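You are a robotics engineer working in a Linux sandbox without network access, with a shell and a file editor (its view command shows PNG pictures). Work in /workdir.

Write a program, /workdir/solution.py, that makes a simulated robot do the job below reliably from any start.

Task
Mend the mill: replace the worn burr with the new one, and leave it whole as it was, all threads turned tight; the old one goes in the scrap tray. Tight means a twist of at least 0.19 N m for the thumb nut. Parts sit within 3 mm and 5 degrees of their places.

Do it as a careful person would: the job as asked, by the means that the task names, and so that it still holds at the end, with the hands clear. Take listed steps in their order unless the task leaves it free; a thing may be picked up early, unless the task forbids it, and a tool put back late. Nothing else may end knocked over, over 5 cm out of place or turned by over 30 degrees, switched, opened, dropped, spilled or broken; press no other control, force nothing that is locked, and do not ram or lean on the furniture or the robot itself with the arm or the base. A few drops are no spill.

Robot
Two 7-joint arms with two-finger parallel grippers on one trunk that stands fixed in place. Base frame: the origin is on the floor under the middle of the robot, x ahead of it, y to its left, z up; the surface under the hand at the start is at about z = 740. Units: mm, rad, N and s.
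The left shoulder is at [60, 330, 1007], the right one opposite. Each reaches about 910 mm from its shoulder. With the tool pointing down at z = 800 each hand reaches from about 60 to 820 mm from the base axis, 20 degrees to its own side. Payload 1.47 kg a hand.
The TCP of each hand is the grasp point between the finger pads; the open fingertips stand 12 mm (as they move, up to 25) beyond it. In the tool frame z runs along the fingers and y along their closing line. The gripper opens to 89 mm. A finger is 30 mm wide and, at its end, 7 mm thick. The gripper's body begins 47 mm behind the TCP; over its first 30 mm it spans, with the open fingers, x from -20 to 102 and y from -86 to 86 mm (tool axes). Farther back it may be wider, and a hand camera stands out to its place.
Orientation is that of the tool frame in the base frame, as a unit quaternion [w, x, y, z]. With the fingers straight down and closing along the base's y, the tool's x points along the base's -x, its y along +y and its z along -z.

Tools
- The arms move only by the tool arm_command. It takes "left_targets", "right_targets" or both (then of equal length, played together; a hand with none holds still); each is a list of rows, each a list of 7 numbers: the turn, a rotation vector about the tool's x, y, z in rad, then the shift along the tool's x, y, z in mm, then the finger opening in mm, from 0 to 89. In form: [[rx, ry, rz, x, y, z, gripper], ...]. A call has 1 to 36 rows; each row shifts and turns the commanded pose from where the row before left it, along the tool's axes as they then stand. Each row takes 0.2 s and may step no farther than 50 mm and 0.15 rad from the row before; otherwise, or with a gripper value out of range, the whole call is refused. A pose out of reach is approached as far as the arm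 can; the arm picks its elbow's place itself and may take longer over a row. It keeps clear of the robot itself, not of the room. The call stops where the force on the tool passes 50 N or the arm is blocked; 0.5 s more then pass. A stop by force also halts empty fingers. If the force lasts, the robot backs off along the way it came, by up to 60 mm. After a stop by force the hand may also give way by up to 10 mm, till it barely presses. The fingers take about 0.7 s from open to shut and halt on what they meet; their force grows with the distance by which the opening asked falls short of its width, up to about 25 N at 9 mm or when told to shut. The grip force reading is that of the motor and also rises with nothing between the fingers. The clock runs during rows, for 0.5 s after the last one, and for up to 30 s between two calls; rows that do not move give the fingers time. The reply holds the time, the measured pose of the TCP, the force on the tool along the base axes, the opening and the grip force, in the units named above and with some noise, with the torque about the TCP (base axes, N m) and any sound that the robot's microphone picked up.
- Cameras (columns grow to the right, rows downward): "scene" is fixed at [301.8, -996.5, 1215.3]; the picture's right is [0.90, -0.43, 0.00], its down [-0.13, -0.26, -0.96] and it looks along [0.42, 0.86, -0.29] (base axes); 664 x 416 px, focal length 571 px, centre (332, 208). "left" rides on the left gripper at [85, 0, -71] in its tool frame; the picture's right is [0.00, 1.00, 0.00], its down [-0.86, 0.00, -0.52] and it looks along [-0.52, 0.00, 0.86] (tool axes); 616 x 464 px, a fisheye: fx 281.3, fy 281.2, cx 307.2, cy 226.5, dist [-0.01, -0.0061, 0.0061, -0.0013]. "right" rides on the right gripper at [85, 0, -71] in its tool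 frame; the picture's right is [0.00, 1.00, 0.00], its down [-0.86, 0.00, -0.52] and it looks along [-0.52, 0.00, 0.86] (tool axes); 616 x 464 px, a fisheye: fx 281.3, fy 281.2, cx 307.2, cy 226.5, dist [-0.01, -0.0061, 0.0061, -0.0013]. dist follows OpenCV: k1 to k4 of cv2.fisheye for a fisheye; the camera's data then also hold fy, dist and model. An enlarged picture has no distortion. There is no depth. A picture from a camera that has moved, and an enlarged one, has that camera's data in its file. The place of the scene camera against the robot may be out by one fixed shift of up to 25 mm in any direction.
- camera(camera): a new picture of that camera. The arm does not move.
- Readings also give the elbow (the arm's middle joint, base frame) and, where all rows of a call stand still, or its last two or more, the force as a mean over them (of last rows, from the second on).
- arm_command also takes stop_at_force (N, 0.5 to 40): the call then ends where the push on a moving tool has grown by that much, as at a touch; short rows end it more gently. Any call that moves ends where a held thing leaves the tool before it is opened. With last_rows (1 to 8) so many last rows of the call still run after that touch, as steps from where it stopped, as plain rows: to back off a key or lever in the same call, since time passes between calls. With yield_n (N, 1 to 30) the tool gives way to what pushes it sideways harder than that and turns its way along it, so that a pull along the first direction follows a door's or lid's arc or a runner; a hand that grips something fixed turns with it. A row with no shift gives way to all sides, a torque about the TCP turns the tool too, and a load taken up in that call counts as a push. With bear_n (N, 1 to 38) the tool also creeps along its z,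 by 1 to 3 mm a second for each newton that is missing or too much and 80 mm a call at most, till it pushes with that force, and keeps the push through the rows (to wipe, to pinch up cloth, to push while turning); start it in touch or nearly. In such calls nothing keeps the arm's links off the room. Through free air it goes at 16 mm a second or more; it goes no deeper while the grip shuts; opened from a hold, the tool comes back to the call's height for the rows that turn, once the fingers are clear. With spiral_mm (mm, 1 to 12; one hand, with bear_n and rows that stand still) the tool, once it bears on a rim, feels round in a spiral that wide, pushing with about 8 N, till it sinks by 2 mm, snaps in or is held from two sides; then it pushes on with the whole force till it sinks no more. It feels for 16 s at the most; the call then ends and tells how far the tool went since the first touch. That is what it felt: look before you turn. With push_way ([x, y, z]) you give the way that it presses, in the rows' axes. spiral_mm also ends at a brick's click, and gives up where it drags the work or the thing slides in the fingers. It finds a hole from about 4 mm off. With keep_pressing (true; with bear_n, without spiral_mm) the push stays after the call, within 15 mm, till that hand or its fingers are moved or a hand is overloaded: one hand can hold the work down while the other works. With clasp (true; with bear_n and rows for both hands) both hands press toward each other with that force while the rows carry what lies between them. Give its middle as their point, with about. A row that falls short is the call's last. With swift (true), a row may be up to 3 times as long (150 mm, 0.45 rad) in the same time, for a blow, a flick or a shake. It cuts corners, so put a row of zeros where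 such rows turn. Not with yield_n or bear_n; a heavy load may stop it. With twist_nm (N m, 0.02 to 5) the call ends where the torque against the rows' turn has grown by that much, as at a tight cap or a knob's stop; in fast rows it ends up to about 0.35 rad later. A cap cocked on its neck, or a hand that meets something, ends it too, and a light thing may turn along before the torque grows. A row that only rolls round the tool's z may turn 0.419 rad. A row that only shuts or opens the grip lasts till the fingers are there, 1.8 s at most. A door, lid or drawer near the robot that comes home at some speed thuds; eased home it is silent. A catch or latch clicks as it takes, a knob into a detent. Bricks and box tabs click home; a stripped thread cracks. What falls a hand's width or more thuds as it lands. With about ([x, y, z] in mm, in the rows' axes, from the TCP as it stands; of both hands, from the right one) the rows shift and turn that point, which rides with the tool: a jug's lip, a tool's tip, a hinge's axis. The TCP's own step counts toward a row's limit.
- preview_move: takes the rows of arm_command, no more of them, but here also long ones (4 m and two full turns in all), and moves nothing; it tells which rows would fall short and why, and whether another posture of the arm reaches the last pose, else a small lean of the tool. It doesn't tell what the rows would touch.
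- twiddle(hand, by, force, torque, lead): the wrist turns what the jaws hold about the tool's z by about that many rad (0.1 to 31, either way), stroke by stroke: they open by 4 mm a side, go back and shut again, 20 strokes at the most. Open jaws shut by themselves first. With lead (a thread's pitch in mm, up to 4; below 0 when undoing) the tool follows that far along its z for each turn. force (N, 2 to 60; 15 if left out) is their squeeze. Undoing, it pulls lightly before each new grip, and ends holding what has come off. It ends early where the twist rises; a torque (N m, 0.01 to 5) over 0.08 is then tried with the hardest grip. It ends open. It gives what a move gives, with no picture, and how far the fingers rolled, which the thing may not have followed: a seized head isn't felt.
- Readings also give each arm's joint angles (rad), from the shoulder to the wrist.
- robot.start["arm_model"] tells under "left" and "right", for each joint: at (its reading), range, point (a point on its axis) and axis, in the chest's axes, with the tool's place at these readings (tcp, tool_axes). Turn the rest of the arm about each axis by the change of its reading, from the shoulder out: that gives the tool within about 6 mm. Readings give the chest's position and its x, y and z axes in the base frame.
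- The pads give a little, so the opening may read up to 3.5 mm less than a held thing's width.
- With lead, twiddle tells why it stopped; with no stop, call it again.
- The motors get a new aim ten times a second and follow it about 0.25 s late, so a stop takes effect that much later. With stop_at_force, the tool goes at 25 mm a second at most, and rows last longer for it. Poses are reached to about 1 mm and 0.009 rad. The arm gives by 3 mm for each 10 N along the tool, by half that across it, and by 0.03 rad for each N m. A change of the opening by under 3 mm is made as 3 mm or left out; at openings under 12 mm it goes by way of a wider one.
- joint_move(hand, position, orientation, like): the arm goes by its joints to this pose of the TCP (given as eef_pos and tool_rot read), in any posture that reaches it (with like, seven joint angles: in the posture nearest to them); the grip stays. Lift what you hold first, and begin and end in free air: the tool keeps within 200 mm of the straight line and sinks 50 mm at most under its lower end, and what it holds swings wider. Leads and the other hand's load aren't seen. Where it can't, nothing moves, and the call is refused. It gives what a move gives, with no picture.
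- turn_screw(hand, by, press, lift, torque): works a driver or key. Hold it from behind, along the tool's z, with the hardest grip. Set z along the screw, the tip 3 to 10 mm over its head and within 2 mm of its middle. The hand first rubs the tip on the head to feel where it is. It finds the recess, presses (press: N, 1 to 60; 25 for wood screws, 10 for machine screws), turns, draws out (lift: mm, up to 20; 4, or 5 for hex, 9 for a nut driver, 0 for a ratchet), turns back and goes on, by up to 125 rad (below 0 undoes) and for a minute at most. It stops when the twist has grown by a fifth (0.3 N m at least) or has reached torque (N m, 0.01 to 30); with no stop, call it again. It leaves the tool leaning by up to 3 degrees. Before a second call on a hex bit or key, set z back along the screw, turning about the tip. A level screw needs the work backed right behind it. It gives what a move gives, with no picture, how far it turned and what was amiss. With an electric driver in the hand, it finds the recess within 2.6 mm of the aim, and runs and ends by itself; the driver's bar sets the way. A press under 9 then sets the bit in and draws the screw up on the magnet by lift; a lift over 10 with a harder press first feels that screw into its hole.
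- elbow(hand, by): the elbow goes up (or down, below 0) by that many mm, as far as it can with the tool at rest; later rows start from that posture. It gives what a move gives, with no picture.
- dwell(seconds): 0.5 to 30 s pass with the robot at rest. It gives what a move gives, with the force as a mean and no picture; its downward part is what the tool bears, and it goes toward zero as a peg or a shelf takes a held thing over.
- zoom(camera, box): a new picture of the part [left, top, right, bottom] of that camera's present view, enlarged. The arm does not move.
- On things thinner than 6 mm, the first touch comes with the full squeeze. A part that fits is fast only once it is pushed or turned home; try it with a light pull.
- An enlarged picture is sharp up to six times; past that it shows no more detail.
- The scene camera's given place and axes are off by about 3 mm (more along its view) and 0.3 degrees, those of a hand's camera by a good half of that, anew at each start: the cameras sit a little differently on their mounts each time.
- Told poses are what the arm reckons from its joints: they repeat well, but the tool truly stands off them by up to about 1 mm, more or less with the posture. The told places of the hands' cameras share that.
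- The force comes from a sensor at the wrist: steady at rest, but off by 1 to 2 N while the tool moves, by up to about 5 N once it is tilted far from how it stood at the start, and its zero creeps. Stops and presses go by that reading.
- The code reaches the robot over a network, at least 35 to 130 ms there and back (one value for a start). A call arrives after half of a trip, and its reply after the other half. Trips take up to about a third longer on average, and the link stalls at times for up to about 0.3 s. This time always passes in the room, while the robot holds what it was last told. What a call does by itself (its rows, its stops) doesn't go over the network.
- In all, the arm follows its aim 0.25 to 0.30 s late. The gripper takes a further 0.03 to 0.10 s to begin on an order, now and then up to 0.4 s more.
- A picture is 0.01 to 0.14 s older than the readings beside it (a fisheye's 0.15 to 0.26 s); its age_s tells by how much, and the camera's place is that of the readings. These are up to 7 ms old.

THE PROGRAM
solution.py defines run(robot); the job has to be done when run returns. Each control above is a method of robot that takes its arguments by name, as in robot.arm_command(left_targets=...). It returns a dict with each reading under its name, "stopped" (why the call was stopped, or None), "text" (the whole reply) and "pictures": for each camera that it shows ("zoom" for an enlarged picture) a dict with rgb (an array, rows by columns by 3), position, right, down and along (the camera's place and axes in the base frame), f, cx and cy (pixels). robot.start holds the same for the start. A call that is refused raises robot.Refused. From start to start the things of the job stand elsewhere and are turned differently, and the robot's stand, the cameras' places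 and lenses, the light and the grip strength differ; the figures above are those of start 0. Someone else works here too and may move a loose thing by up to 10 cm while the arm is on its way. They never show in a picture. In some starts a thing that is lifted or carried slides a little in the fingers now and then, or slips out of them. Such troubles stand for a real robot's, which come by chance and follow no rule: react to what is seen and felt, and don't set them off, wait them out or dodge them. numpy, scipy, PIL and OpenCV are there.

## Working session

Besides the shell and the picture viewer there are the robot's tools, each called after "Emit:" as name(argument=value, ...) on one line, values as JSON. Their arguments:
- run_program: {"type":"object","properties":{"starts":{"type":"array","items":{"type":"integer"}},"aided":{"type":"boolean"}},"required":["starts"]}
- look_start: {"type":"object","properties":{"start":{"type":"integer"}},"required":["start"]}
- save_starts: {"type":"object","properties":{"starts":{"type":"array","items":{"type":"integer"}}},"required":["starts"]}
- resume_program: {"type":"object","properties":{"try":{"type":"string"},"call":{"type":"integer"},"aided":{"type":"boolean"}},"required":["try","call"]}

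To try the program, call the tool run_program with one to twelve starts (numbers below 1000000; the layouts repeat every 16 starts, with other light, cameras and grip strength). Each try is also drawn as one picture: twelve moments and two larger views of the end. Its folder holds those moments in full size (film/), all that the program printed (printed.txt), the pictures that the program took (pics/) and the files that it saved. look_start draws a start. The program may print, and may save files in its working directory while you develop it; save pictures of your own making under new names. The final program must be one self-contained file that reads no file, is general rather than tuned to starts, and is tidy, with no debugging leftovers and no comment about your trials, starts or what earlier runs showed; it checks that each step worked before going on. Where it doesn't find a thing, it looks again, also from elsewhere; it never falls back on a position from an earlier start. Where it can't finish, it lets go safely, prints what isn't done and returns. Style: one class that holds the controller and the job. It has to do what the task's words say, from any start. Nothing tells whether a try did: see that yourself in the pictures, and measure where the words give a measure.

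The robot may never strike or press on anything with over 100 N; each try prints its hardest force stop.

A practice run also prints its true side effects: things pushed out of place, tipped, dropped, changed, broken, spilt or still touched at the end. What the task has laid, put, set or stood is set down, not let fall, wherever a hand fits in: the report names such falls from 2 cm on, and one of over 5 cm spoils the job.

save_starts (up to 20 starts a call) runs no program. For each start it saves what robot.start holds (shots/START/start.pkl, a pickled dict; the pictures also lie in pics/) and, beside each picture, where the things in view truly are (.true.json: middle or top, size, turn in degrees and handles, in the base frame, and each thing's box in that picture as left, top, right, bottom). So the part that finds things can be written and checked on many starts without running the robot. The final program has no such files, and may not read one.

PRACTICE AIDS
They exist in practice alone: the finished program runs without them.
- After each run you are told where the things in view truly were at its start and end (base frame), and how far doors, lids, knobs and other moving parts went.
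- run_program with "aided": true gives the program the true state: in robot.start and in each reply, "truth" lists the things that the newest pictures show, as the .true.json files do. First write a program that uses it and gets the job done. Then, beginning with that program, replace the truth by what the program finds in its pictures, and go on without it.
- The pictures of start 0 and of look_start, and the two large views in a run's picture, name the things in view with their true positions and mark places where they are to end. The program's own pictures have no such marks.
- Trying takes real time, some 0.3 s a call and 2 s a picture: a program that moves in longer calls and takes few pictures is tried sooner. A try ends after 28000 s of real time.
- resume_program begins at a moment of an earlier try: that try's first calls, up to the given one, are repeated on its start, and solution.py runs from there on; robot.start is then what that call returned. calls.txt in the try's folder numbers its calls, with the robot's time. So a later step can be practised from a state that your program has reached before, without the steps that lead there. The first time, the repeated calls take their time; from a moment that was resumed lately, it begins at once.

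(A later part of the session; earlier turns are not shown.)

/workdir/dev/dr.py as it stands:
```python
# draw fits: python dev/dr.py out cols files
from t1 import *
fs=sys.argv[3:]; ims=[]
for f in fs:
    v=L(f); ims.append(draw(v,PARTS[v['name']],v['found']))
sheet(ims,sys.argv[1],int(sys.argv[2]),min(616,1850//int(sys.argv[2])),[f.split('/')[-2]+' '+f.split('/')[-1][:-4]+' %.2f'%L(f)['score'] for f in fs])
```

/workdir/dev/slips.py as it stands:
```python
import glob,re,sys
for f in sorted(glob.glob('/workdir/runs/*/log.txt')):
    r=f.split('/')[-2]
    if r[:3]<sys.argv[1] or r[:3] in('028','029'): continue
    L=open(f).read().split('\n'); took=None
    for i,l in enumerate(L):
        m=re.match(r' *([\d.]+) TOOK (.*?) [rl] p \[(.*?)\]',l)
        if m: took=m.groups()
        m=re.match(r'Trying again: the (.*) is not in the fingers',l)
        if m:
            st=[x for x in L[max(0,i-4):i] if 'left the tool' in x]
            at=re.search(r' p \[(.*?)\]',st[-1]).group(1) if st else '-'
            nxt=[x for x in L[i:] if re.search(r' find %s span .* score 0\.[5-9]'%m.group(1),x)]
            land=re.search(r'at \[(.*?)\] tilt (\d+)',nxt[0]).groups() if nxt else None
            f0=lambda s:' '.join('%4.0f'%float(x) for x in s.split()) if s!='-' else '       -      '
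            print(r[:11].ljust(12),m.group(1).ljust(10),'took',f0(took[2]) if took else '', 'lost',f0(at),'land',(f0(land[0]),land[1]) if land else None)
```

```bash
cd /workdir; sed -i 's/r.at \\\[(\.\*?)\\\] tilt (\\d+)./r"at \\[(.*?)\\](?: tilt (\\d+))?"/' dev/slips.py; python dev/slips.py 023
```

```text
023_start1   hopper     took  699 -315  812 lost        -       land (' 668 -344  740', '0')
023_start4   crank      took  476  -74  782 lost  476  -73  947 land (' 460   -8  756', '90')
023_start4   crank      took  468 -106  786 lost  476 -120  866 land (' 560  -46  749', '74')
024_start18  worn burr  took  638  -56  983 lost        -       land (' 630  -11  806', '0')
024_start20  worn burr  took  425  174  815 lost  431  183  842 land (' 427  168  740', '0')
024_start20  crank      took  494 -150  782 lost  604  -36  950 land (' 572  -88  756', '90')
024_start20  crank      took  601 -175  782 lost  601 -175  879 land (' 614 -162  740', '0')
024_start28  thumb nut  took  501   -0  782 lost  500   -0  916 land (' 499   -1  740', '0')
024_start29  crank      took  680 -110  950 lost  525 -175  948 land (' 531 -102  756', '88')
024_start29  new burr   took  628 -313  815 lost  627 -313  968 land (' 532 -311  740', '0')
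024_start30  thumb nut  took  629   40  951 lost  475  124  806 land (' 490   90  740', '0')
024_start30  thumb nut  took  489   97  786 lost  489   97  789 land (' 490   92  740', '0')
024_start30  worn burr  took  629   37  984 lost  375  -78  981 land (' 310  -90  762', '105')
024_start30  worn burr  took  361  -83  786 lost  360  -82  826 land (' 293 -104  740', '0')
024_start30  worn burr  took  292 -109  814 lost  401 -103  825 land (' 356  -97  740', '0')
024_start31  crank      took  632   -9  949 lost  513  -60  948 land (' 418 -167  740', '0')
024_start31  thumb nut  took  475 -149  782 lost        -       land (' 541  102  740', '0')
027_start18  hopper     took  630  -11  949 lost  639  -55  912 land (' 630  -12  809', '0')
027_start18  worn burr  took  376   76  815 lost  376   75  841 land (' 379   78  740', '0')
027_start35  thumb nut  took  630  -62  950 lost  475   -0  947 land (' 476   -3  740', '0')
027_start35  new burr   took  425 -102  815 lost        -       land (' 470 -169  740', '0')
027_start36  crank      took  475  -73  781 lost  475  -73  880 land (' 458  -85  750', '79')
030_start36  worn burr  took  631  -10  983 lost        -       land (' 382   -0  740', '0')
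030_start4   new burr   took  668 -226  815 lost  669 -225  955 land (' 695 -230  740', '0')
030_start43  worn burr  took  681 -108  982 lost        -       land (' 412   98  740', '0')
030_start43  new burr   took  631 -238  815 lost  631 -239  981 land (' 675 -379  771', '117')
030_start46  hopper     took  638   -4  982 lost  533 -245  980 land (' 487 -205  740', '0')
030_start46  hopper     took  554 -166  815 lost  554 -167  981 land (' 505 -210  775', '79')
030_start47  worn burr  took  374   77  815 lost  401  177  850 land (' 381  121  764', '107')
030_start48  crank      took  534  -68  782 lost  534  -68  946 land (' 585  -22  749', '74')
030_start48  crank      took  574 -113  786 lost  405 -150  855 land (' 489 -103  740', '0')
030_start49  worn burr  took  632 -111  982 lost        -       land (' 529  140  740', '0')
```

Emit:
run_program(starts=[43,51,52,53,54,55,56,57,58,59,60,61], aided=true)

```text
start 43: the program ran to its end; ended at 1139 s after 693 calls; force stops 0; side effects: none; picture: runs/031_start43/film.png
truly, at the start (base frame, mm): new burr middle [630.0, -239.0, 763.0], turned -140.0 degrees; brass hopper middle [680.0, -110.0, 839.0], turned -90.0 degrees; mill crank middle [680.0, -153.0, 902.0], turned -90.0 degrees; thumb nut middle [680.0, -110.0, 905.0], turned -90.0 degrees; worn burr middle [680.0, -110.0, 828.0], turned -90.0 degrees; scrap top [603.0, 367.0, 744.0], turned -120.0 degrees
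truly, at the end (base frame, mm): new burr middle [680.0, -110.0, 828.0], turned -126.0 degrees; brass hopper middle [500.0, 75.0, 770.0], turned 1.0 degrees; mill crank middle [524.0, -219.0, 759.0], turned -90.0 degrees; thumb nut middle [525.0, -51.0, 748.0], turned -6.0 degrees; worn burr middle [602.0, 363.0, 767.0], turned -90.0 degrees; scrap top [603.0, 367.0, 744.0], turned -120.0 degrees; scrap tray middle [603.0, 367.0, 752.0], turned -120.0 degrees
Trying again: the worn burr is not in the fingers.
Trying again: the hopper is not in the fingers.
 388.6 MOVED brass hopper [679.0, -305.0, 782.0] -> [ 654. -266.  770.] -101.0 0
Trying again: the right hand fell short of its aim.
 675.6 MOVED brass hopper [501.0, 75.0, 770.0] -> [428.  67. 770.] 0.0 0
 677.0 MOVED brass hopper [428.0, 67.0, 770.0] -> [407.  65. 770.] 0.0 0
Trying again: the hopper is not where it was.
Stopped: the hopper could not be moved. Not done: fit the hopper, fit the crank, fit the thumb nut.

start 51: the program ran to its end; ended at 769 s after 465 calls; force stops 0; side effects: none; picture: runs/031_start51/film.png
truly, at the start (base frame, mm): new burr middle [534.0, -170.0, 763.0], turned 54.0 degrees; brass hopper middle [630.0, -60.0, 839.0], turned -90.0 degrees; mill crank middle [630.0, -103.0, 902.0], turned -90.0 degrees; thumb nut middle [630.0, -60.0, 905.0], turned -90.0 degrees; worn burr middle [630.0, -60.0, 828.0], turned -90.0 degrees; scrap top [622.0, 381.0, 744.0], turned -87.0 degrees; scrap tray middle [622.0, 381.0, 752.0], turned -87.0 degrees
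truly, at the end (base frame, mm): new burr middle [630.0, -60.0, 828.0], turned 54.0 degrees; brass hopper middle [631.0, -60.0, 839.0], turned -93.0 degrees; mill crank middle [630.0, -103.0, 902.0], turned -90.0 degrees; thumb nut middle [630.0, -60.0, 905.0], turned -166.0 degrees; worn burr middle [618.0, 373.0, 767.0], turned -90.0 degrees; scrap top [622.0, 381.0, 744.0], turned -87.0 degrees; scrap tray middle [622.0, 381.0, 752.0], turned -87.0 degrees; leaflet middle [865.0, -378.0, 873.0], turned -97.0 degrees
Trying again: the thumb nut is not in the fingers.
 129.7 MOVED thumb nut [555.0, -42.0, 753.0] -> [ 550. -120.  752.] -103.0 90
Trying again: the thumb nut does not stand upright yet.
 244.3 MOVED thumb nut [401.0, -50.0, 759.0] -> [397. -51. 749.] -14.0 180
Trying again: the thumb nut is not in the fingers.
Trying again: the thumb nut does not stand upright yet.
The mill is mended.

start 52: the program ran to its end; ended at 1987 s after 1107 calls; force stops 0; side effects: none; picture: runs/031_start52/film.png
truly, at the start (base frame, mm): new burr middle [667.0, -224.0, 763.0], turned 15.0 degrees; brass hopper middle [630.0, -10.0, 839.0], turned -90.0 degrees; mill crank middle [630.0, -53.0, 902.0], turned -90.0 degrees; thumb nut middle [630.0, -10.0, 905.0], turned -90.0 degrees; worn burr middle [630.0, -10.0, 828.0], turned -90.0 degrees; scrap top [562.0, 375.0, 744.0], turned -68.0 degrees
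truly, at the end (base frame, mm): new burr middle [594.0, -216.0, 757.0], turned 179.0 degrees; brass hopper middle [510.0, -201.0, 770.0], turned -85.0 degrees; mill crank middle [453.0, -42.0, 759.0], turned -89.0 degrees; thumb nut middle [502.0, 101.0, 748.0], turned -55.0 degrees; worn burr middle [562.0, 367.0, 767.0], turned -90.0 degrees; scrap top [562.0, 375.0, 744.0], turned -68.0 degrees; scrap tray middle [562.0, 375.0, 752.0], turned -68.0 degrees; leaflet middle [873.0, -258.0, 873.0], turned -96.0 degrees
 125.5 MOVED thumb nut [630.0, -10.0, 911.0] -> [630. -11. 920.] -13.0 0
 327.7 MOVED brass hopper [526.0, -201.0, 770.0] -> [ 511. -201.  770.] -87.0 0
Trying again: the new burr is not in the fingers.
 328.7 MOVED new burr [589.0, -207.0, 759.0] -> [ 594. -216.  757.] 179.0 107
Trying again: the new burr is not where it was.
Trying again: the new burr is not where it was.
Trying again: the new burr is not where it was.
Trying again: the new burr is not where it was.
Trying again: the new burr is not where it was.
Trying again: the new burr is not where it was.
Trying again: the new burr is not where it was.
Trying again: the new burr is not where it was.
Trying again: the new burr is not where it was.
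Trying again: the new burr is not where it was.
Trying again: the new burr is not where it was.
Trying again: the new burr is not where it was.
Trying again: the new burr is not where it was.
Trying again: the new burr is not where it was.
Stopped: the new burr could not be moved. Not done: fit the new burr, fit the hopper, fit the crank, fit the thumb nut.

start 53: the program ran to its end; ended at 540 s after 356 calls; force stops 0; side effects: none; picture: runs/031_start53/film.png
truly, at the start (base frame, mm): new burr middle [749.0, -268.0, 763.0], turned 0.0 degrees; brass hopper middle [630.0, -60.0, 839.0], turned -90.0 degrees; mill crank middle [630.0, -103.0, 902.0], turned -90.0 degrees; thumb nut middle [630.0, -60.0, 905.0], turned -90.0 degrees; worn burr middle [630.0, -60.0, 828.0], turned -90.0 degrees; scrap top [596.0, 276.0, 744.0], turned -113.0 degrees
truly, at the end (base frame, mm): new burr middle [630.0, -60.0, 828.0], turned 0.0 degrees; brass hopper middle [631.0, -60.0, 839.0], turned -92.0 degrees; mill crank middle [630.0, -103.0, 902.0], turned -91.0 degrees; thumb nut middle [630.0, -60.0, 905.0], turned -64.0 degrees; worn burr middle [598.0, 275.0, 767.0], turned -90.0 degrees; scrap top [596.0, 276.0, 744.0], turned -113.0 degrees; scrap tray middle [596.0, 276.0, 752.0], turned -113.0 degrees
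The mill is mended.

start 54: the program ran to its end; ended at 785 s after 516 calls; force stops 0; side effects: none; picture: runs/031_start54/film.png
truly, at the start (base frame, mm): new burr middle [443.0, -148.0, 763.0], turned -129.0 degrees; brass hopper middle [630.0, -60.0, 839.0], turned -90.0 degrees; mill crank middle [630.0, -103.0, 902.0], turned -90.0 degrees; thumb nut middle [630.0, -60.0, 905.0], turned -90.0 degrees; worn burr middle [630.0, -60.0, 828.0], turned -90.0 degrees; scrap top [628.0, 373.0, 744.0], turned -125.0 degrees
truly, at the end (base frame, mm): new burr middle [630.0, -61.0, 828.0], turned -127.0 degrees; brass hopper middle [631.0, -59.0, 839.0], turned -96.0 degrees; mill crank middle [630.0, -103.0, 902.0], turned -91.0 degrees; thumb nut middle [630.0, -60.0, 905.0], turned -55.0 degrees; worn burr middle [632.0, 368.0, 767.0], turned -34.0 degrees; scrap top [628.0, 373.0, 744.0], turned -125.0 degrees; scrap tray middle [628.0, 373.0, 752.0], turned -125.0 degrees; leaflet middle [827.0, -311.0, 873.0], turned -84.0 degrees
Trying again: the worn burr is not in the fingers.
 258.9 MOVED worn burr [312.0, -65.0, 765.0] -> [ 285. -116.  757.] 82.0 107
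Trying again: the worn burr is not in the fingers.
 396.1 MOVED brass hopper [424.0, 124.0, 770.0] -> [422. 134. 770.] -95.0 0
Trying again: the worn burr is not in the fingers.
Trying again: the worn burr is not in the fingers.
 447.6 MOVED worn burr [328.0, -20.0, 768.0] -> [339. -17. 763.] -34.0 0
Trying again: the worn burr is not in the fingers.
The mill is mended.

start 55: the program ran to its end; ended at 555 s after 370 calls; force stops 0; side effects: none; picture: runs/031_start55/film.png
truly, at the start (base frame, mm): new burr middle [607.0, -302.0, 763.0], turned -10.0 degrees; brass hopper middle [630.0, -110.0, 839.0], turned -90.0 degrees; mill crank middle [630.0, -153.0, 902.0], turned -90.0 degrees; thumb nut middle [630.0, -110.0, 905.0], turned -90.0 degrees; worn burr middle [630.0, -110.0, 828.0], turned -90.0 degrees; scrap top [619.0, 211.0, 744.0], turned -101.0 degrees
truly, at the end (base frame, mm): new burr middle [630.0, -110.0, 828.0], turned -18.0 degrees; brass hopper middle [629.0, -109.0, 839.0], turned -88.0 degrees; mill crank middle [629.0, -153.0, 902.0], turned -91.0 degrees; thumb nut middle [630.0, -110.0, 905.0], turned -31.0 degrees; worn burr middle [617.0, 211.0, 767.0], turned -90.0 degrees; scrap top [619.0, 211.0, 744.0], turned -101.0 degrees; scrap tray middle [619.0, 211.0, 752.0], turned -101.0 degrees; leaflet middle [833.0, -307.0, 873.0], turned -85.0 degrees
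The mill is mended.

start 56: the program ran to its end; ended at 729 s after 429 calls; force stops 0; side effects: none; picture: runs/031_start56/film.png
truly, at the start (base frame, mm): new burr middle [591.0, -83.0, 763.0], turned 66.0 degrees; brass hopper middle [630.0, 40.0, 839.0], turned -90.0 degrees; mill crank middle [630.0, -3.0, 902.0], turned -90.0 degrees; thumb nut middle [630.0, 40.0, 905.0], turned -90.0 degrees; worn burr middle [630.0, 40.0, 828.0], turned -90.0 degrees; scrap top [431.0, 402.0, 744.0], turned -85.0 degrees
truly, at the end (base frame, mm): new burr middle [630.0, 40.0, 828.0], turned 65.0 degrees; brass hopper middle [631.0, 40.0, 839.0], turned -92.0 degrees; mill crank middle [630.0, -3.0, 902.0], turned -91.0 degrees; thumb nut middle [630.0, 40.0, 905.0], turned -77.0 degrees; worn burr middle [439.0, 394.0, 767.0], turned -90.0 degrees; scrap top [432.0, 402.0, 744.0], turned -85.0 degrees; scrap tray middle [432.0, 402.0, 752.0], turned -85.0 degrees; leaflet middle [856.0, -214.0, 873.0], turned -76.0 degrees
Trying again: the crank is not in the fingers.
Trying again: the crank is not in the fingers.
The mill is mended.

start 57: the program ran to its end; ended at 828 s after 516 calls; force stops 0; side effects: none; picture: runs/031_start57/film.png
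truly, at the start (base frame, mm): new burr middle [821.0, -169.0, 763.0], turned -142.0 degrees; brass hopper middle [680.0, -160.0, 839.0], turned -90.0 degrees; mill crank middle [680.0, -203.0, 902.0], turned -90.0 degrees; thumb nut middle [680.0, -160.0, 905.0], turned -90.0 degrees; worn burr middle [680.0, -160.0, 828.0], turned -90.0 degrees; scrap top [522.0, 212.0, 744.0], turned -84.0 degrees
truly, at the end (base frame, mm): new burr middle [680.0, -160.0, 828.0], turned -90.0 degrees; brass hopper middle [681.0, -161.0, 839.0], turned -90.0 degrees; mill crank middle [680.0, -203.0, 902.0], turned -91.0 degrees; thumb nut middle [680.0, -160.0, 905.0], turned 167.0 degrees; worn burr middle [523.0, 210.0, 767.0], turned -90.0 degrees; scrap top [522.0, 212.0, 744.0], turned -84.0 degrees; scrap tray middle [522.0, 212.0, 752.0], turned -84.0 degrees; leaflet middle [889.0, -519.0, 873.0], turned -79.0 degrees
 310.1 MOVED worn burr [425.0, -77.0, 763.0] -> [ 412. -135.  763.] -85.0 0
Trying again: the worn burr is not in the fingers.
Trying again: the thumb nut is not in the fingers.
Trying again: the thumb nut does not stand upright yet.
The mill is mended.

start 58: the program ran to its end; ended at 553 s after 366 calls; force stops 0; side effects: none; picture: runs/031_start58/film.png
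truly, at the start (base frame, mm): new burr middle [582.0, -264.0, 763.0], turned -148.0 degrees; brass hopper middle [630.0, -10.0, 839.0], turned -90.0 degrees; mill crank middle [630.0, -53.0, 902.0], turned -90.0 degrees; thumb nut middle [630.0, -10.0, 905.0], turned -90.0 degrees; worn burr middle [630.0, -10.0, 828.0], turned -90.0 degrees; scrap top [573.0, 317.0, 744.0], turned -138.0 degrees
truly, at the end (base frame, mm): new burr middle [630.0, -10.0, 828.0], turned -149.0 degrees; brass hopper middle [630.0, -11.0, 839.0], turned -91.0 degrees; mill crank middle [630.0, -53.0, 902.0], turned -91.0 degrees; thumb nut middle [630.0, -10.0, 905.0], turned -58.0 degrees; worn burr middle [570.0, 314.0, 767.0], turned -90.0 degrees; scrap top [573.0, 317.0, 744.0], turned -138.0 degrees; scrap tray middle [573.0, 317.0, 752.0], turned -138.0 degrees; leaflet middle [891.0, -369.0, 873.0], turned -103.0 degrees
The mill is mended.

start 59: the program ran to its end; ended at 606 s after 407 calls; force stops 0; side effects: none; picture: runs/031_start59/film.png
truly, at the start (base frame, mm): new burr middle [630.0, -239.0, 763.0], turned -140.0 degrees; brass hopper middle [680.0, -110.0, 839.0], turned -90.0 degrees; mill crank middle [680.0, -153.0, 902.0], turned -90.0 degrees; thumb nut middle [680.0, -110.0, 905.0], turned -90.0 degrees; worn burr middle [680.0, -110.0, 828.0], turned -90.0 degrees; scrap top [603.0, 367.0, 744.0], turned -120.0 degrees
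truly, at the end (base frame, mm): 
Trying again: the hopper is not in the fingers.
Trying again: the worn burr is not in the fingers.
Trying again: the hopper is not in the fingers.
Stopped: the hopper is nowhere to be seen. Not done: fit the hopper, fit the crank, fit the thumb nut.

start 60: the program ran to its end; ended at 532 s after 361 calls; force stops 0; side effects: none; picture: runs/031_start60/film.png
truly, at the start (base frame, mm): new burr middle [662.0, -217.0, 763.0], turned 18.0 degrees; brass hopper middle [630.0, -110.0, 839.0], turned -90.0 degrees; mill crank middle [630.0, -153.0, 902.0], turned -90.0 degrees; thumb nut middle [630.0, -110.0, 905.0], turned -90.0 degrees; worn burr middle [630.0, -110.0, 828.0], turned -90.0 degrees; scrap top [413.0, 194.0, 744.0], turned -128.0 degrees; scrap tray middle [413.0, 194.0, 752.0], turned -128.0 degrees
truly, at the end (base frame, mm): new burr middle [630.0, -110.0, 828.0], turned -2.0 degrees; brass hopper middle [631.0, -109.0, 839.0], turned -89.0 degrees; mill crank middle [630.0, -153.0, 902.0], turned -90.0 degrees; thumb nut middle [630.0, -110.0, 905.0], turned -74.0 degrees; worn burr middle [419.0, 198.0, 767.0], turned -90.0 degrees; scrap top [413.0, 194.0, 744.0], turned -128.0 degrees; scrap tray middle [413.0, 194.0, 752.0], turned -128.0 degrees
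The mill is mended.

start 61: the program ran to its end; ended at 541 s after 370 calls; force stops 0; side effects: none; picture: runs/031_start61/film.png
truly, at the start (base frame, mm): new burr middle [627.0, -311.0, 763.0], turned 70.0 degrees; brass hopper middle [680.0, -110.0, 839.0], turned -90.0 degrees; mill crank middle [680.0, -153.0, 902.0], turned -90.0 degrees; thumb nut middle [680.0, -110.0, 905.0], turned -90.0 degrees; worn burr middle [680.0, -110.0, 828.0], turned -90.0 degrees; scrap top [696.0, 260.0, 744.0], turned -138.0 degrees
truly, at the end (base frame, mm): new burr middle [680.0, -110.0, 828.0], turned 69.0 degrees; brass hopper middle [681.0, -110.0, 839.0], turned -88.0 degrees; mill crank middle [680.0, -153.0, 902.0], turned -91.0 degrees; thumb nut middle [680.0, -110.0, 905.0], turned -23.0 degrees; worn burr middle [690.0, 257.0, 767.0], turned -90.0 degrees; scrap top [696.0, 260.0, 744.0], turned -138.0 degrees; scrap tray middle [696.0, 260.0, 752.0], turned -138.0 degrees
The mill is mended.
```

```bash
cd /workdir; awk '($1>375 && $1<700) || !/^ *[0-9]/' runs/031_start43/log.txt | grep -v find_around | cut -c1-200 | uniq | awk '/PREVIEW/{n++; if(n>6) next} {print}' | head -60
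```

```text
Trying again: the worn burr is not in the fingers.
 376.1    36 find hopper span 12 score 0.92 at [ 674.1 -375.5  740. ] tilt 0 d [ 0.1 -0.4  0. ] [0. 0. 0.] err [1.1 0.5 0. ] yaw -92.0 tilt 0
 376.1 PLAN hopper right heading -170 lean -0 twist 0.32 rel -0
 383.4 TOOK hopper r p [ 682.5 -419.5  815. ] ln 0 tw 0.32 F [-0.5 -0.1 -2.6] T -0.07 o 7.1 q [-0.4  1.   0.1  1.   0.5  1.5 -0.6]
 387.4 SLID hopper [ -0.8 -15.1  51.1] [-22.2 189.4 107.1] tilt 36 [679.0, -305.0, 782.0] r p [ 686.  -218.5  982.8] ln 0 tw -0.00 F [-0.8 -0.3  0. ] T -0.1 o 0.0 q [-0.2  0.7  0.2  1.1  0.5  1.5 -0.3
 387.4 TEXT heard: thud
 387.4 STOP stopped in row 7 (right hand): the held thing left the tool; the commanded pose is now the measured one r p [ 686.  -218.5  982.8] ln 0 tw -0.00 F [-0.8 -0.3  0. ] T -0.1 o 0.0 q [-0.2  0.
Trying again: the hopper is not in the fingers.
 388.6 MOVED brass hopper [679.0, -305.0, 782.0] -> [ 654. -266.  770.] -101.0 0
 394.8    38 find hopper span 3 score 0.95 at [ 654.6 -265.2  740. ] tilt 0 d [-0. -0.  0.] [0. 0. 0.] err [0.6 0.8 0. ] yaw -101.0 tilt 0 alt 0:0.95 80:0.49
 394.8 PLAN hopper left heading 70 lean -0 twist -1.11 rel -0
 413.6    39 find hopper span 3 score 0.84 at [ 653.1 -265.3  740. ] tilt 0 d [-0.  0.  0.] [0. 0. 0.] err [-0.9  0.7  0. ] yaw -101.0 tilt 0 alt 0:0.85 80:0.33
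 413.6 PLAN hopper left heading 70 lean -0 twist -1.11 rel -0
 427.5 TOOK hopper l p [ 611.3 -249.7  814.6] ln 0 tw -1.12 F [ 1.7  0.4 -3.7] T -0.09 o 7.1 q [ 0.7  1.1  0.2  1.1 -0.9  0.6 -0.5]
 440.1    40 inspect_hold hopper span 8 score 0.88 at [523.6  71.8 763.5] tilt 1 d [-1.6  1.4 -1.6] [0.4 0.6 0. ] err [-0.4 -1.2 -0.5] yaw -1.0 tilt 1
 444.1 LOWER hopper [525.  75. 740.] left -0.8 stop l p [517.6  31.1 800.7] ln -0 tw 0.41 F [-0.8  1.1 -2.8] T -0.1 o 7.1 q [ 0.8  0.8 -0.   1.5 -0.5  1.4  0.9]  err [0. 0. 0.] yaw -1.0 tilt 0
 447.8    41 find hopper span 3 score 0.86 at [524.6  73.7 740. ] tilt 0 d [-0.  0.  0.] [ 0.  0. -0.] err [-0.4 -1.3  0. ] yaw -1.0 tilt 0 alt 0:0.86 80:0.29
 447.8    PREVIEW no right [ 524.6   73.7 1040. ] lean -0
 462.2    43 find hopper span 3 score 0.97 at [524.8  76.8 740. ] tilt 0 d [0.1 0.  0. ] [0. 0. 0.] err [-0.2  1.8  0. ] yaw -1.0 tilt 0 alt 0:0.98 80:0.28
 462.2 PLAN hopper right heading -120 lean -0 twist 0.40 rel -0
Trying again: the right hand fell short of its aim.
 488.8    45 find hopper span 3 score 0.98 at [526.   75.6 740. ] tilt 0 d [ 0. -0.  0.] [0. 0. 0.] err [1.  0.6 0. ] yaw -1.0 tilt 0 alt 0:0.98 80:0.28
 488.8    PREVIEW no left [518.3  31.4 800.4] lean -0
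 488.8    PREVIEW no left [510.7  33.4 800.4] lean -0
 488.8    PREVIEW no left [503.6  36.7 800.4] lean -0
 488.8    PREVIEW no left [497.2  41.2 800.4] lean -0
 488.8    PREVIEW no left [491.7  46.7 800.4] lean -0
 488.8 PLAN hopper left heading 120 lean -0 twist -0.47 rel -0
 507.5    46 find hopper span 3 score 0.89 at [524.2  74.3 740. ] tilt 0 d [-0.1 -0.1  0. ] [0. 0. 0.] err [-0.8 -0.7  0. ] yaw -1.0 tilt 0 alt 0:0.89 80:0.37
 507.5 PLAN hopper left heading 170 lean -0 twist 0.41 rel -0
 523.5 TOOK hopper l p [517.1  30.1 815.1] ln 0 tw 0.41 F [-0.6  0.7 -3. ] T -0.09 o 7.1 q [ 0.5  0.8  0.4  1.5 -0.8  1.5  1. ]
 528.9    47 inspect_hold hopper span 8 score 0.88 at [499.7  73.9 763.3] tilt 0 d [-1.3 -2.  -2.2] [-0.6  0.  -0. ] err [-0.3 -0.1 -0.7] yaw 0.0 tilt 1
 532.7 LOWER hopper [500.  75. 740.] left -1.0 stop l p [493.1  31.6 801.1] ln 0 tw 0.43 F [-1.   0.9 -2.6] T -0.08 o 7.1 q [ 0.5  0.8  0.4  1.6 -0.8  1.5  1. ]  err [-1.  0.  0.] yaw 0.0 tilt 0
 536.4    48 find hopper span 3 score 0.84 at [500.5  74.  740. ] tilt 0 d [0. 0. 0.] [0. 0. 0.] err [-0.5 -1.   0. ] yaw 0.0 tilt 0 alt 0:0.84 80:0.30
 550.4    50 find hopper span 3 score 0.97 at [500.9  77.  740. ] tilt 0 d [-0.  -0.1  0. ] [0. 0. 0.] err [-0.1  2.   0. ] yaw 0.0 tilt 0 alt 0:0.97 80:0.28
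 550.4 PLAN hopper left heading 170 lean -0 twist 0.43 rel -0
 565.8    51 find hopper span 3 score 0.85 at [500.4  74.  740. ] tilt 0 d [-0.1  0.   0. ] [0. 0. 0.] err [-0.6 -1.   0. ] yaw 0.0 tilt 0 alt 0:0.86 80:0.31
 565.8 PLAN hopper left heading 170 lean -0 twist 0.43 rel -0
 579.8 TOOK hopper l p [492.1  29.2 814.7] ln -0 tw 0.43 F [-0.7  0.6 -3.5] T -0.08 o 7.1 q [ 0.5  0.7  0.4  1.6 -0.7  1.5  1. ]
 585.0    52 inspect_hold hopper span 8 score 0.87 at [499.2  74.4 762.7] tilt 0 d [-0.6 -1.  -1.8] [ 0.1 -0.1 -0. ] err [-0.8  0.4 -0.3] yaw 0.0 tilt 1
 588.8 LOWER hopper [500.  75. 740.] left -0.8 stop l p [493.1  32.3 801.4] ln 0 tw 0.43 F [-1.1  0.8 -1.9] T -0.09 o 7.1 q [ 0.5  0.7  0.4  1.6 -0.8  1.5  1. ]  err [-1. -1.  0.] yaw 0.0 tilt 0
 592.5    53 find hopper span 3 score 0.83 at [500.6  74.4 740. ] tilt 0 d [0. 0. 0.] [0. 0. 0.] err [-0.4 -1.6  0. ] yaw 0.0 tilt 0 alt 0:0.84 80:0.29
 607.0    55 find hopper span 3 score 0.97 at [500.7  77.7 740. ] tilt 0 d [-0.1 -0.1  0. ] [0. 0. 0.] err [-0.3  1.7  0. ] yaw 0.0 tilt 0 alt 0:0.97 80:0.27
 607.0 PLAN hopper left heading 170 lean -0 twist 0.43 rel -0
 622.2    56 find hopper span 3 score 0.84 at [500.4  74.6 740. ] tilt 0 d [-0. -0.  0.] [0. 0. 0.] err [-0.6 -1.4  0. ] yaw 0.0 tilt 0 alt 0:0.85 80:0.31
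 622.2 PLAN hopper left heading 170 lean -0 twist 0.43 rel -0
 636.4 TOOK hopper l p [493.   30.3 815.9] ln -0 tw 0.44 F [-1.1  1.3 -3.3] T -0.14 o 7.1 q [ 0.5  0.7  0.4  1.6 -0.7  1.5  1. ]
 641.4    57 inspect_hold hopper span 8 score 0.85 at [498.8  73.6 762.7] tilt 1 d [-1.2 -1.4 -2.3] [-0.4  0.6  0. ] err [-1.2 -0.4 -0.3] yaw 0.0 tilt 1
 645.2 LOWER hopper [500.  75. 740.] left -1.0 stop l p [492.7  31.2 801.3] ln 1 tw 0.43 F [-1.2  1.3 -2.2] T -0.13 o 7.1 q [ 0.5  0.7  0.4  1.6 -0.8  1.5  1. ]  err [-1.  0.  0.] yaw 0.0 tilt 0
 648.9    58 find hopper span 3 score 0.85 at [500.2  73.9 740. ] tilt 0 d [-0.1 -0.2  0. ] [0. 0. 0.] err [-0.8 -1.1  0. ] yaw 0.0 tilt 0 alt 0:0.85 80:0.29
 663.1    60 find hopper span 3 score 0.98 at [500.2  77.5 740. ] tilt 0 d [0.1 0.  0. ] [0. 0. 0.] err [-0.8  2.5  0. ] yaw 0.0 tilt 0 alt 0:0.98 80:0.29
 663.1 PLAN hopper left heading 170 lean -0 twist 0.43 rel -0
 675.6 MOVED brass hopper [501.0, 75.0, 770.0] -> [428.  67. 770.] 0.0 0
 677.0 MOVED brass hopper [428.0, 67.0, 770.0] -> [407.  65. 770.] 0.0 0
 678.1    61 find hopper span 3 score 0.02 at [474.9  86.1 774. ] tilt 77 d [-6.  -2.1  2.4] [-3.3  5.8  0.9] err [67.9 21.1 34. ] yaw 0.0 tilt 0 alt 0:0.03 80:0.07
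Trying again: the hopper is not where it was.
 694.3    63 find hopper span 3 score 0.96 at [407.5  67.3 740. ] tilt 0 d [0.1 0.2 0. ] [0. 0. 0.] err [0.5 2.3 0. ] yaw 0.0 tilt 0 alt 0:0.96 80:0.42
 694.3 PLAN hopper left heading 170 lean -0 twist 0.56 rel -0
Stopped: the hopper could not be moved. Not done: fit the hopper, fit the crank, fit the thumb nut.
```

```bash
cd /workdir && awk '($1>300 && $1<480)' runs/031_start52/log.txt | cut -c1-210 | head -34; echo ======; awk '($1>190)' runs/031_start59/log.txt | grep -v -E "find_around|tray" | cut -c1-210 | head -44
```

```text
 301.8 LOWER worn burr [563.9 365.9 744. ] left -4.0 NOSTOP l p [562.4 365.  803.7] ln -0 tw -1.64 F [-0.3 -0.1 -1.6] T 0.01 o 20.8 q [-0.1  0.3  0.1  2.1 -0.   0.7 -1.6]  err [ 1.9 -1.1  0. ] yaw -90.0 tilt 0
 305.8    27 find worn burr span 8 score 0.89 at [564.9 365.  744. ] tilt 0 d [0.9 1.  0. ] [0. 0. 0.] err [ 2.9 -2.   0. ] yaw -90.0 tilt 0
 305.8    tray (array([563.5, 364.9, 744. ]), ' err [  1.5 -10.1   0. ] yaw -68.0 tilt None')
 311.9    28 find_around new burr span 130 score 0.84 at [ 666.1 -223.3  740. ] tilt 0 d [-0.7  0.4  0. ] [0. 0. 0.] err [-0.9  0.7  0. ] yaw 15.0 tilt 0
 311.9    29 find new burr span 8 score 0.83 at [ 666.2 -223.2  740. ] tilt 0 d [-0.1  0.1  0. ] [0. 0. 0.] err [-0.8  0.8  0. ] yaw 15.0 tilt 0
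 311.9 PLAN new burr right heading -90 lean -0 twist 1.40 rel -0
 317.3    30 find new burr span 12 score 0.82 at [ 665.9 -224.2  740. ] tilt 0 d [ 1.  -0.3  0. ] [0. 0. 0.] err [-1.1 -0.2  0. ] yaw 15.0 tilt 0
 317.3 PLAN new burr right heading -90 lean -0 twist 1.40 rel -0
 325.5 TOOK new burr r p [ 665.6 -224.3  815.3] ln 0 tw 1.40 F [ 0.5  0.  -2.4] T 0.0 o 21.2 q [ 0.1  0.7  0.   1.6 -0.   0.9 -1.4]
 327.7 MOVED brass hopper [526.0, -201.0, 770.0] -> [ 511. -201.  770.] -87.0 0
 327.7 SLID new burr [ 0.2  0.5 36.3] [ 17.7 -76.9 222.5] tilt 109 [589.0, -207.0, 759.0] r p [ 666.3 -224.8  981.4] ln 0 tw 1.40 F [ 0.6 -0.2 -0.2] T 0.01 o 0.0 q [ 0.1  0.5  0.1  1.3 -0.   1.3 -1.4]
 327.7 TEXT heard: thud
 327.7 STOP stopped in row 6 (right hand): the held thing left the tool; the commanded pose is now the measured one r p [ 666.3 -224.8  981.4] ln 0 tw 1.40 F [ 0.6 -0.2 -0.2] T 0.01 o 0.0 q [ 0.1  0.5  0.1  1.3
 328.7 MOVED new burr [589.0, -207.0, 759.0] -> [ 594. -216.  757.] 179.0 107
 332.6    31 find_around new burr span 130 score 0.35 at [ 606.5 -200.4  740. ] tilt 0 d [-24.2 -59.8   0. ] [0. 0. 0.] cerr [12.5 15.6  6. ] tilt 107
 332.6    32 find new burr span 3 score 0.27 at [ 606.6 -200.6  740. ] tilt 0 d [ 0.1 -0.   0. ] [0. 0. 0.] cerr [12.6 15.4  6. ] tilt 107 alt 0:0.27 110:0.40
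 332.6    33 find new burr span 3 score 0.12 at [ 599.5 -204.6  770.4] tilt 115 d [-2.2  1.5 -2.7] [0.5 4.2 0.2] cerr [24.2  2.1  3.7] tilt 107 alt 0:0.06 110:0.12
 346.2    34 find_around new burr span 130 score 0.46 at [ 515.5 -185.8  740. ] tilt 0 d [ -5.3 -54.4   0. ] [0. 0. 0.] cerr [-78.5  30.2   6. ] tilt 107
 346.2    35 find new burr span 3 score 0.33 at [ 515.3 -186.4  740. ] tilt 0 d [0. 0. 0.] [ 0.  0. -0.] cerr [-78.7  29.6   6. ] tilt 107 alt 0:0.33 110:0.37
 346.2    could_lie new burr [ 515.3 -186.4] False 311
 346.2    36 find new burr span 3 score 0.33 at [ 576.  -216.3  764.4] tilt 107 d [ 3.9 -1.1  1.6] [-2.5 -5.7 -1.1] cerr [-29.1  18.7   0.7] tilt 107 alt 0:0.21 110:0.39
 360.5    37 find_around new burr span 130 score 0.32 at [ 606.5 -200.4  740. ] tilt 0 d [-24.2 -59.8   0. ] [0. 0. 0.] cerr [12.5 15.6  6. ] tilt 107
 360.5    38 find new burr span 3 score 0.26 at [ 606.9 -200.5  740. ] tilt 0 d [ 0.  -0.1  0. ] [ 0.  0. -0.] cerr [12.9 15.5  6. ] tilt 107 alt 0:0.26 110:0.39
 360.5    39 find new burr span 3 score 0.13 at [ 595.6 -203.9  763.6] tilt 106 d [-1.6  0.3 -0.9] [0.4 2.3 0.1] cerr [22.2  3.9  0.4] tilt 107 alt 0:0.06 100:0.13 110:0.16
 375.0    40 find_around new burr span 130 score 0.54 at [ 801.9 -361.6  740. ] tilt 0 d [-9.4 55.5  0. ] [0. 0. 0.] cerr [ 207.9 -145.6    6. ] tilt 107
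 375.0    41 find new burr span 3 score 0.37 at [ 802.4 -361.7  740. ] tilt 0 d [-0.  -0.1  0. ] [0. 0. 0.] cerr [ 208.4 -145.7    6. ] tilt 107 alt 0:0.37 110:0.41
 375.0    could_lie new burr [ 802.4 -361.7] False 6
 386.2    42 find_around new burr span 130 score 0.46 at [ 503.9 -185.8  740. ] tilt 0 d [10.6 67.1  0. ] [0. 0. 0.] cerr [-90.1  30.2   6. ] tilt 107
 386.2    43 find new burr span 3 score 0.34 at [ 509.2 -188.5  740. ] tilt 0 d [-0.1 -0.3  0. ] [0. 0. 0.] cerr [-84.8  27.5   6. ] tilt 107 alt 0:0.34 110:0.38
 386.2    could_lie new burr [ 509.2 -188.5] False 314
 395.6    44 find_around new burr span 130 score 0.50 at [ 518.  -176.1  740. ] tilt 0 d [ 95.9 -83.8   0. ] [0. 0. 0.] cerr [-76.   39.9   6. ] tilt 107
 395.6    45 find new burr span 3 score 0.37 at [ 520.2 -176.6  740. ] tilt 0 d [0.3 0.  0. ] [ 0.  0. -0.] cerr [-73.8  39.4   6. ] tilt 107 alt 0:0.37 110:0.47
 395.6    could_lie new burr [ 520.2 -176.6] False 312
 404.5    46 find_around new burr span 130 score 0.72 at [460.7  12.1 740. ] tilt 0 d [  10.  -100.6    0. ] [0. 0. 0.] cerr [-133.3  228.1    6. ] tilt 107
======
 199.9 TOOK hopper r p [ 687.1 -153.8  981.9] ln -0 tw -0.10 F [-0.4 -0.1 -2.6] T -0.02 o 7.2 q [-0.1  0.7  0.3  1.1  0.5  1.4 -0.2]
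 207.2 SLID hopper [  1.2 -14.5  50.3] [ -2.   52.9 151.8] tilt 5 [669.0, -368.0, 777.0] r p [ 680.2 -419.2  929. ] ln -0 tw 0.32 F [0.  0.1 0.1] T 0.01 o 0.0 q [-0.4  0.9  0.2  0.8  0.4  1.7 -0.5]
 207.2 TEXT heard: thud
 207.2 STOP stopped in row 11 (right hand): the held thing left the tool; the commanded pose is now the measured one r p [ 680.2 -419.2  929. ] ln -0 tw 0.32 F [0.  0.1 0.1] T 0.01 o 0.0 q [-0.4  0.9  0.2  0.8 
Trying again: the hopper is not in the fingers.
 217.3    19 find hopper span 3 score 0.88 at [ 666.7 -364.9  740. ] tilt 0 d [0. 0. 0.] [0. 0. 0.] err [-1.3  1.1  0. ] yaw -122.0 tilt 0 alt 0:0.88 80:0.26
 217.3 PLAN hopper right heading 30 lean -0 twist -2.62 rel -0
 236.3    20 find hopper span 3 score 0.88 at [ 666.5 -365.2  740. ] tilt 0 d [-0. -0.  0.] [0. 0. 0.] err [-1.5  0.8  0. ] yaw -122.0 tilt 0 alt 0:0.88 80:0.36
 236.3 PLAN hopper right heading 30 lean -0 twist -2.62 rel -0
 250.5 TOOK hopper r p [ 643.6 -325.9  814.6] ln 0 tw -2.62 F [ 0.   0.3 -3.1] T -0.06 o 7.5 q [ 1.1  0.9 -1.1  2.   0.3  0.5  2.7]
 259.1    21 inspect_hold hopper span 8 score 0.88 at [ 673.9 -375.1  764.8] tilt 0 d [1.3 0.6 0.4] [-0.  -0.3  0. ] err [-1.1  0.9  0.8] yaw 38.0 tilt 0
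 262.8 LOWER hopper [ 675. -375.  740.] left 0.8 stop r p [ 684.7 -418.7  800.9] ln -0 tw 0.32 F [ 0.   0.6 -1.9] T 0.0 o 7.5 q [-0.9  1.4  1.3  1.  -0.6  1.5 -0.2]  err [-1.  1.  0.] yaw 38.0 tilt 0
 266.6    22 find hopper span 3 score 0.87 at [ 675.2 -374.5  740. ] tilt 0 d [-0.1 -0.   0. ] [0. 0. 0.] err [-0.8  1.5  0. ] yaw 38.0 tilt 0 alt 0:0.87 80:0.33
 266.6 PLAN worn burr right heading -90 lean -0 twist 1.23 rel -0
 278.6 UNFOLD r p [ 520.1 -399.9 1060. ] ln -0 tw 1.72 F [-0.4  0.4 -0.4] T 0.0 o 26.0 q [-0.3 -0.   0.1  1.8  0.   1.4 -1.7]
 285.8    23 find worn burr span 0 score 0.55 at [ 678.3 -108.4  806. ] tilt 0 d [-0.5 -0.2  1. ] [0. 0. 0.] err [-1.7  1.6  1. ] yaw -90.0 tilt 0
 285.8 PLAN worn burr right heading -90 lean -0 twist 1.23 rel -0
 295.3 STOP stopped in row 16 (right hand): the held thing left the tool; the commanded pose is now the measured one r p [ 678.  -108.2  943.4] ln -0 tw 1.22 F [-0.4  0.5  0. ] T -0.01 o 0.0 q [ 0.2  0.7  0.3  
Trying again: the worn burr is not in the fingers.
 299.4 PLAN worn burr right heading -90 lean -0 twist 1.23 rel -0
 304.7    24 find worn burr span 0 score 0.57 at [ 678.  -108.5  806. ] tilt 0 d [0.2 0.  1. ] [0. 0. 0.] err [-2.   1.5  1. ] yaw -88.0 tilt 0
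 304.7 PLAN worn burr right heading -90 lean -0 twist 1.23 rel -0
 316.0 TOOK worn burr r p [ 678.2 -107.8  982.3] ln -0 tw 1.22 F [-0.8  0.1 -2.1] T 0.0 o 20.8 q [ 0.2  0.7  0.3  1.  -0.2  1.5 -1.1]
 328.6    25 inspect_hold worn burr span 9 score 0.83 at [498.5 100.3 764.2] tilt 1 d [-0.3 -1.3 -0.3] [-0.   1.2 -0. ] err [-2.5  2.3  0.2] yaw -89.0 tilt 1
 332.2 LOWER worn burr [500. 100. 740.] left -0.1 stop r p [501.5 101.2 800.2] ln -1 tw 0.79 F [-0.7  0.3 -2.1] T -0.01 o 20.8 q [ 0.5  0.7  0.3  1.5 -0.3  0.9 -0.6]  err [-2.  1.  0.] yaw -90.0 tilt 0
 336.2    26 find worn burr span 3 score 0.82 at [500.   99.9 740. ] tilt 0 d [-0. -0.  0.] [0. 0. 0.] err [-2.   0.9  0. ] yaw -90.0 tilt 0 alt 0:0.82 110:0.39
 336.2    PREVIEW no left [ 500.    99.9 1040. ] lean -0
 344.6    28 find worn burr span 8 score 0.78 at [500.   99.8 740. ] tilt 0 d [ 0.2 -0.8  0. ] [0. 0. 0.] err [-2.   0.8  0. ] yaw -90.0 tilt 0
 344.6    PREVIEW no left [500.   99.8 800. ] lean -0
 344.6    PREVIEW no left [500.   99.8 800. ] lean -0
 344.6    PREVIEW no left [500.   99.8 800. ] lean -0
 344.6    PREVIEW no left [500.   99.8 800. ] lean -0
 344.6    PREVIEW no left [500.   99.8 800. ] lean -0
 344.6    PREVIEW no left [500.   99.8 800. ] lean -0
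 344.6    PREVIEW no left [500.   99.8 800. ] lean -0
 344.6    PREVIEW no left [500.   99.8 800. ] lean -0
 344.6    PREVIEW no left [500.   99.8 800. ] lean -0
 344.6    PREVIEW no left [500.   99.8 800. ] lean -0
 344.6    PREVIEW no left [500.   99.8 800. ] lean -0
 344.6    PREVIEW no left [500.  103.5 799.7] lean 10
 344.6    PREVIEW no left [500.   99.8 800. ] lean -0
 344.6    PREVIEW no left [500.6 103.4 799.7] lean 10
 344.6    PREVIEW no left [499.4 103.4 799.7] lean 10
 344.6    PREVIEW no left [500.   99.8 800. ] lean -0
```

```bash
cd /workdir && awk '($1>345 && $1<760)' runs/031_start59/log.txt | grep -v -E "tray|PREVIEW|could_lie" | cut -c1-200 | awk '/TOOK hopper/{p=1} p' | head -24; grep -c PREVIEW runs/03[01]_*/log.txt | tr '\n' ' ' | sed 's/runs\///g; s/\/log.txt//g'; echo; grep -B3 -A2 -E "not where it was" runs/031_start52/log.txt | cut -c1-200 | head -14; cd dev; python dr.py ../pics/s1.png 4 ../runs/031_start52/{31,32,33,36}_*.pkl $(ls -t ../runs/031_start52/*_find_newburr.pkl | head -2) $(ls ../runs/031_start59/*_find_around_hopper.pkl | sort -V | sed -n '3,4p')
```

```text
 441.8 TOOK hopper r p [ 667.2 -418.9  814.9] ln -0 tw -0.03 F [-0.1  0.8 -2.7] T -0.01 o 7.2 q [-0.4  0.8 -0.   1.5  0.7  1.2 -0.6]
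 446.1 SLID hopper [  0.4 -14.7  50.5] [-192.9  354.6  -17.7] tilt 172 [574.0, -531.0, 778.0] r p [ 688.4 -202.1  982.9] ln 0 tw 0.05 F [ 0.1  0.8 -0.6] T 0.05 o 0.0 q [-0.1  0.8  0.1  1.   0.5  1.6 -
 446.1 TEXT heard: thud
 446.1 STOP stopped in row 8 (right hand): the held thing left the tool; the commanded pose is now the measured one r p [ 688.4 -202.1  982.9] ln 0 tw 0.05 F [ 0.1  0.8 -0.6] T 0.05 o 0.0 q [-0.1  0.8
 453.2    40 find_around hopper span 130 score 0.17 at [ 683.5 -112.4  740. ] tilt 0 d [ -9.9 -45.5  -0. ] [ 0.  0. -0.] cerr [109.5 418.6  -8. ] tilt 172
 456.5    41 find_around hopper span 130 score 0.32 at [ 666.7 -100.2  740. ] tilt 0 d [-16.6   1.4  -0. ] [ 0.  0. -0.] cerr [ 92.7 430.8  -8. ] tilt 172
 456.5    42 find hopper span 3 score 0.21 at [ 692.6 -117.7  770.4] tilt 70 d [ 5.8 -1.1 -2. ] [-3.3 -6.4 -1.9] cerr [ 93.7 426.6   2.5] tilt 172 alt 0:0.15 70:0.21 80:0.43
 467.9    43 find_around hopper span 130 score -0.18 at [ 685.6 -219.7  740. ] tilt 0 d [-41.7 -77.3  -0. ] [ 0.  0. -0.] cerr [111.6 311.3  -8. ] tilt 172
 472.4    44 find_around hopper span 130 score 0.53 at [ 616.5 -540.1  740. ] tilt 0 d [ -9.9 -17.9  -0. ] [ 0.  0. -0.] cerr [42.5 -9.1 -8. ] tilt 172
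 472.4    45 find hopper span 3 score 0.31 at [ 616.8 -540.8  740. ] tilt 0 d [-0.3  0.7 -0. ] [ 0.  0. -0.] cerr [42.8 -9.8 -8. ] tilt 172 alt 0:0.31 80:0.25
 472.4    46 find hopper span 3 score 0.32 at [ 616.6 -539.9  740. ] tilt 0 d [ 0.5 -1.  -0. ] [ 0.  0. -0.] cerr [42.6 -8.9 -8. ] tilt 172 alt 0:0.32 80:0.24
 491.8    47 find_around hopper span 130 score -0.11 at [774.  -85.1 740. ] tilt 0 d [ 74.6 -20.8  -0. ] [ 0.  0. -0.] cerr [200.  445.9  -8. ] tilt 172
 495.8    48 find_around hopper span 130 score -0.04 at [ 865.6 -272.9  740. ] tilt 0 d [-17.7 -25.8  -0. ] [ 0.  0. -0.] cerr [291.6 258.1  -8. ] tilt 172
 501.0    49 find_around hopper span 130 score 0.02 at [567.7  -6.5 740. ] tilt 0 d [-124.6  -84.1   -0. ] [ 0.  0. -0.] cerr [ -6.3 524.5  -8. ] tilt 172
 505.9    50 find_around hopper span 130 score -0.05 at [583.3  13.6 740. ] tilt 0 d [73.2 80.9 -0. ] [ 0.  0. -0.] cerr [  9.3 544.6  -8. ] tilt 172
 511.9    51 find_around hopper span 130 score -0.20 at [ 547.1 -162.5  740. ] tilt 0 d [-107.5 -129.6   -0. ] [ 0.  0. -0.] cerr [-26.9 368.5  -8. ] tilt 172
 517.1    52 find_around hopper span 130 score -0.28 at [765.4 -24.3 740. ] tilt 0 d [ 94.  117.4  -0. ] [ 0.  0. -0.] cerr [191.4 506.7  -8. ] tilt 172
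 523.4    53 find_around hopper span 130 score 0.67 at [ 614.3 -534.   740. ] tilt 0 d [38.3 31.1 -0. ] [ 0.  0. -0.] cerr [40.3 -3.  -8. ] tilt 172
 523.4    54 find hopper span 3 score 0.44 at [ 613.9 -535.7  740. ] tilt 0 d [ 0. -0.  0.] [0. 0. 0.] cerr [39.9 -4.7 -8. ] tilt 172 alt 0:0.44 80:0.33
 538.1    55 find_around hopper span 130 score 0.05 at [567.8  26.6 740. ] tilt 0 d [-111.7   82.3   -0. ] [ 0.  0. -0.] cerr [ -6.2 557.6  -8. ] tilt 172
 545.0    56 find_around hopper span 130 score 0.31 at [ 923.6 -556.3  740. ] tilt 0 d [-69.   61.9  -0. ] [ 0.  0. -0.] cerr [349.6 -25.3  -8. ] tilt 172
 545.0    57 find hopper span 3 score 0.28 at [ 932.5 -607.7  774. ] tilt 77 d [ 2.1  0.3 -0.4] [ 0.4 -2.1 -0.5] cerr [362.7 -47.8   2.5] tilt 172 alt 0:0.18 80:0.55
 558.3    58 find_around hopper span 130 score 0.29 at [ 583.1 -534.7  740. ] tilt 0 d [-130.   45.   -0.] [ 0.  0. -0.] cerr [ 9.1 -3.7 -8. ] tilt 172
 558.3    59 find hopper span 3 score 0.39 at [ 630.1 -561.   774.9] tilt 79 d [-0.1  0.1  0.5] [0.5 0.8 0.2] cerr [ 30.3 -15.7   2.5] tilt 172 alt 0:0.28 80:0.41
030_start36:31 030_start4:31 030_start41:31 030_start42:31 030_start43:291 030_start44:31 030_start45:31 030_start46:31 030_start47:31 030_start48:31 030_start49:31 030_start50:31 031_start43:63 031_start51:31 031_start52:36 031_start53:31 031_start54:31 031_start55:31 031_start56:31 031_start57:31 031_start58:31 031_start59:31 031_start60:31 031_start61:31 
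 842.1    135 find new burr span 3 score 0.55 at [455.4  17.1 740. ] tilt 0 d [-0.1 -0.1  0. ] [ 0.  0. -0.] cerr [-138.6  233.1    6. ] tilt 107 alt 0:0.56 110:0.28
 842.1 PLAN new burr right heading -90 lean -0 twist 0.85 rel -0
 853.9    136 find new burr span 3 score 0.32 at [451.8  18.3 740. ] tilt 0 d [-0.4 -0.8  0. ] [0. 0. 0.] cerr [-142.2  234.3    6. ] tilt 107 alt 0:0.33 110:0.29
Trying again: the new burr is not where it was.
 867.0    137 find_around new burr span 130 score 0.72 at [451.2  10.9 740. ] tilt 0 d [ 6.2 -4.2  0. ] [0. 0. 0.] cerr [-142.8  226.9    6. ] tilt 107
 867.0    138 find new burr span 3 score 0.53 at [451.1   9.9 740. ] tilt 0 d [ 0.  -0.2  0. ] [ 0.  0. -0.] cerr [-142.9  225.9    6. ] tilt 107 alt 0:0.53 110:0.29
--
 939.0    152 find new burr span 3 score 0.54 at [455.1  16.7 740. ] tilt 0 d [ 0. -0.  0.] [ 0.  0. -0.] cerr [-138.9  232.7    6. ] tilt 107 alt 0:0.55 110:0.28
 939.0 PLAN new burr right heading -90 lean -0 twist 0.85 rel -0
 951.3    153 find new burr span 3 score 0.32 at [452.2  18.2 740. ] tilt 0 d [ 0.3 -0.5  0. ] [0. 0. 0.] cerr [-141.8  234.2    6. ] tilt 107 alt 0:0.32 110:0.29
Trying again: the new burr is not where it was.
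 964.2    154 find_around new burr span 130 score 0.71 at [451.3  10.6 740. ] tilt 0 d [ 6.1 -3.8  0. ] [0. 0. 0.] cerr [-142.7  226.6    6. ] tilt 107
 964.2    155 find new burr span 3 score 0.53 at [451.3   9.9 740. ] tilt 0 d [ 0.2 -0.   0. ] [0. 0. 0.] cerr [-142.7  225.9    6. ] tilt 107 alt 0:0.53 110:0.30
--
```

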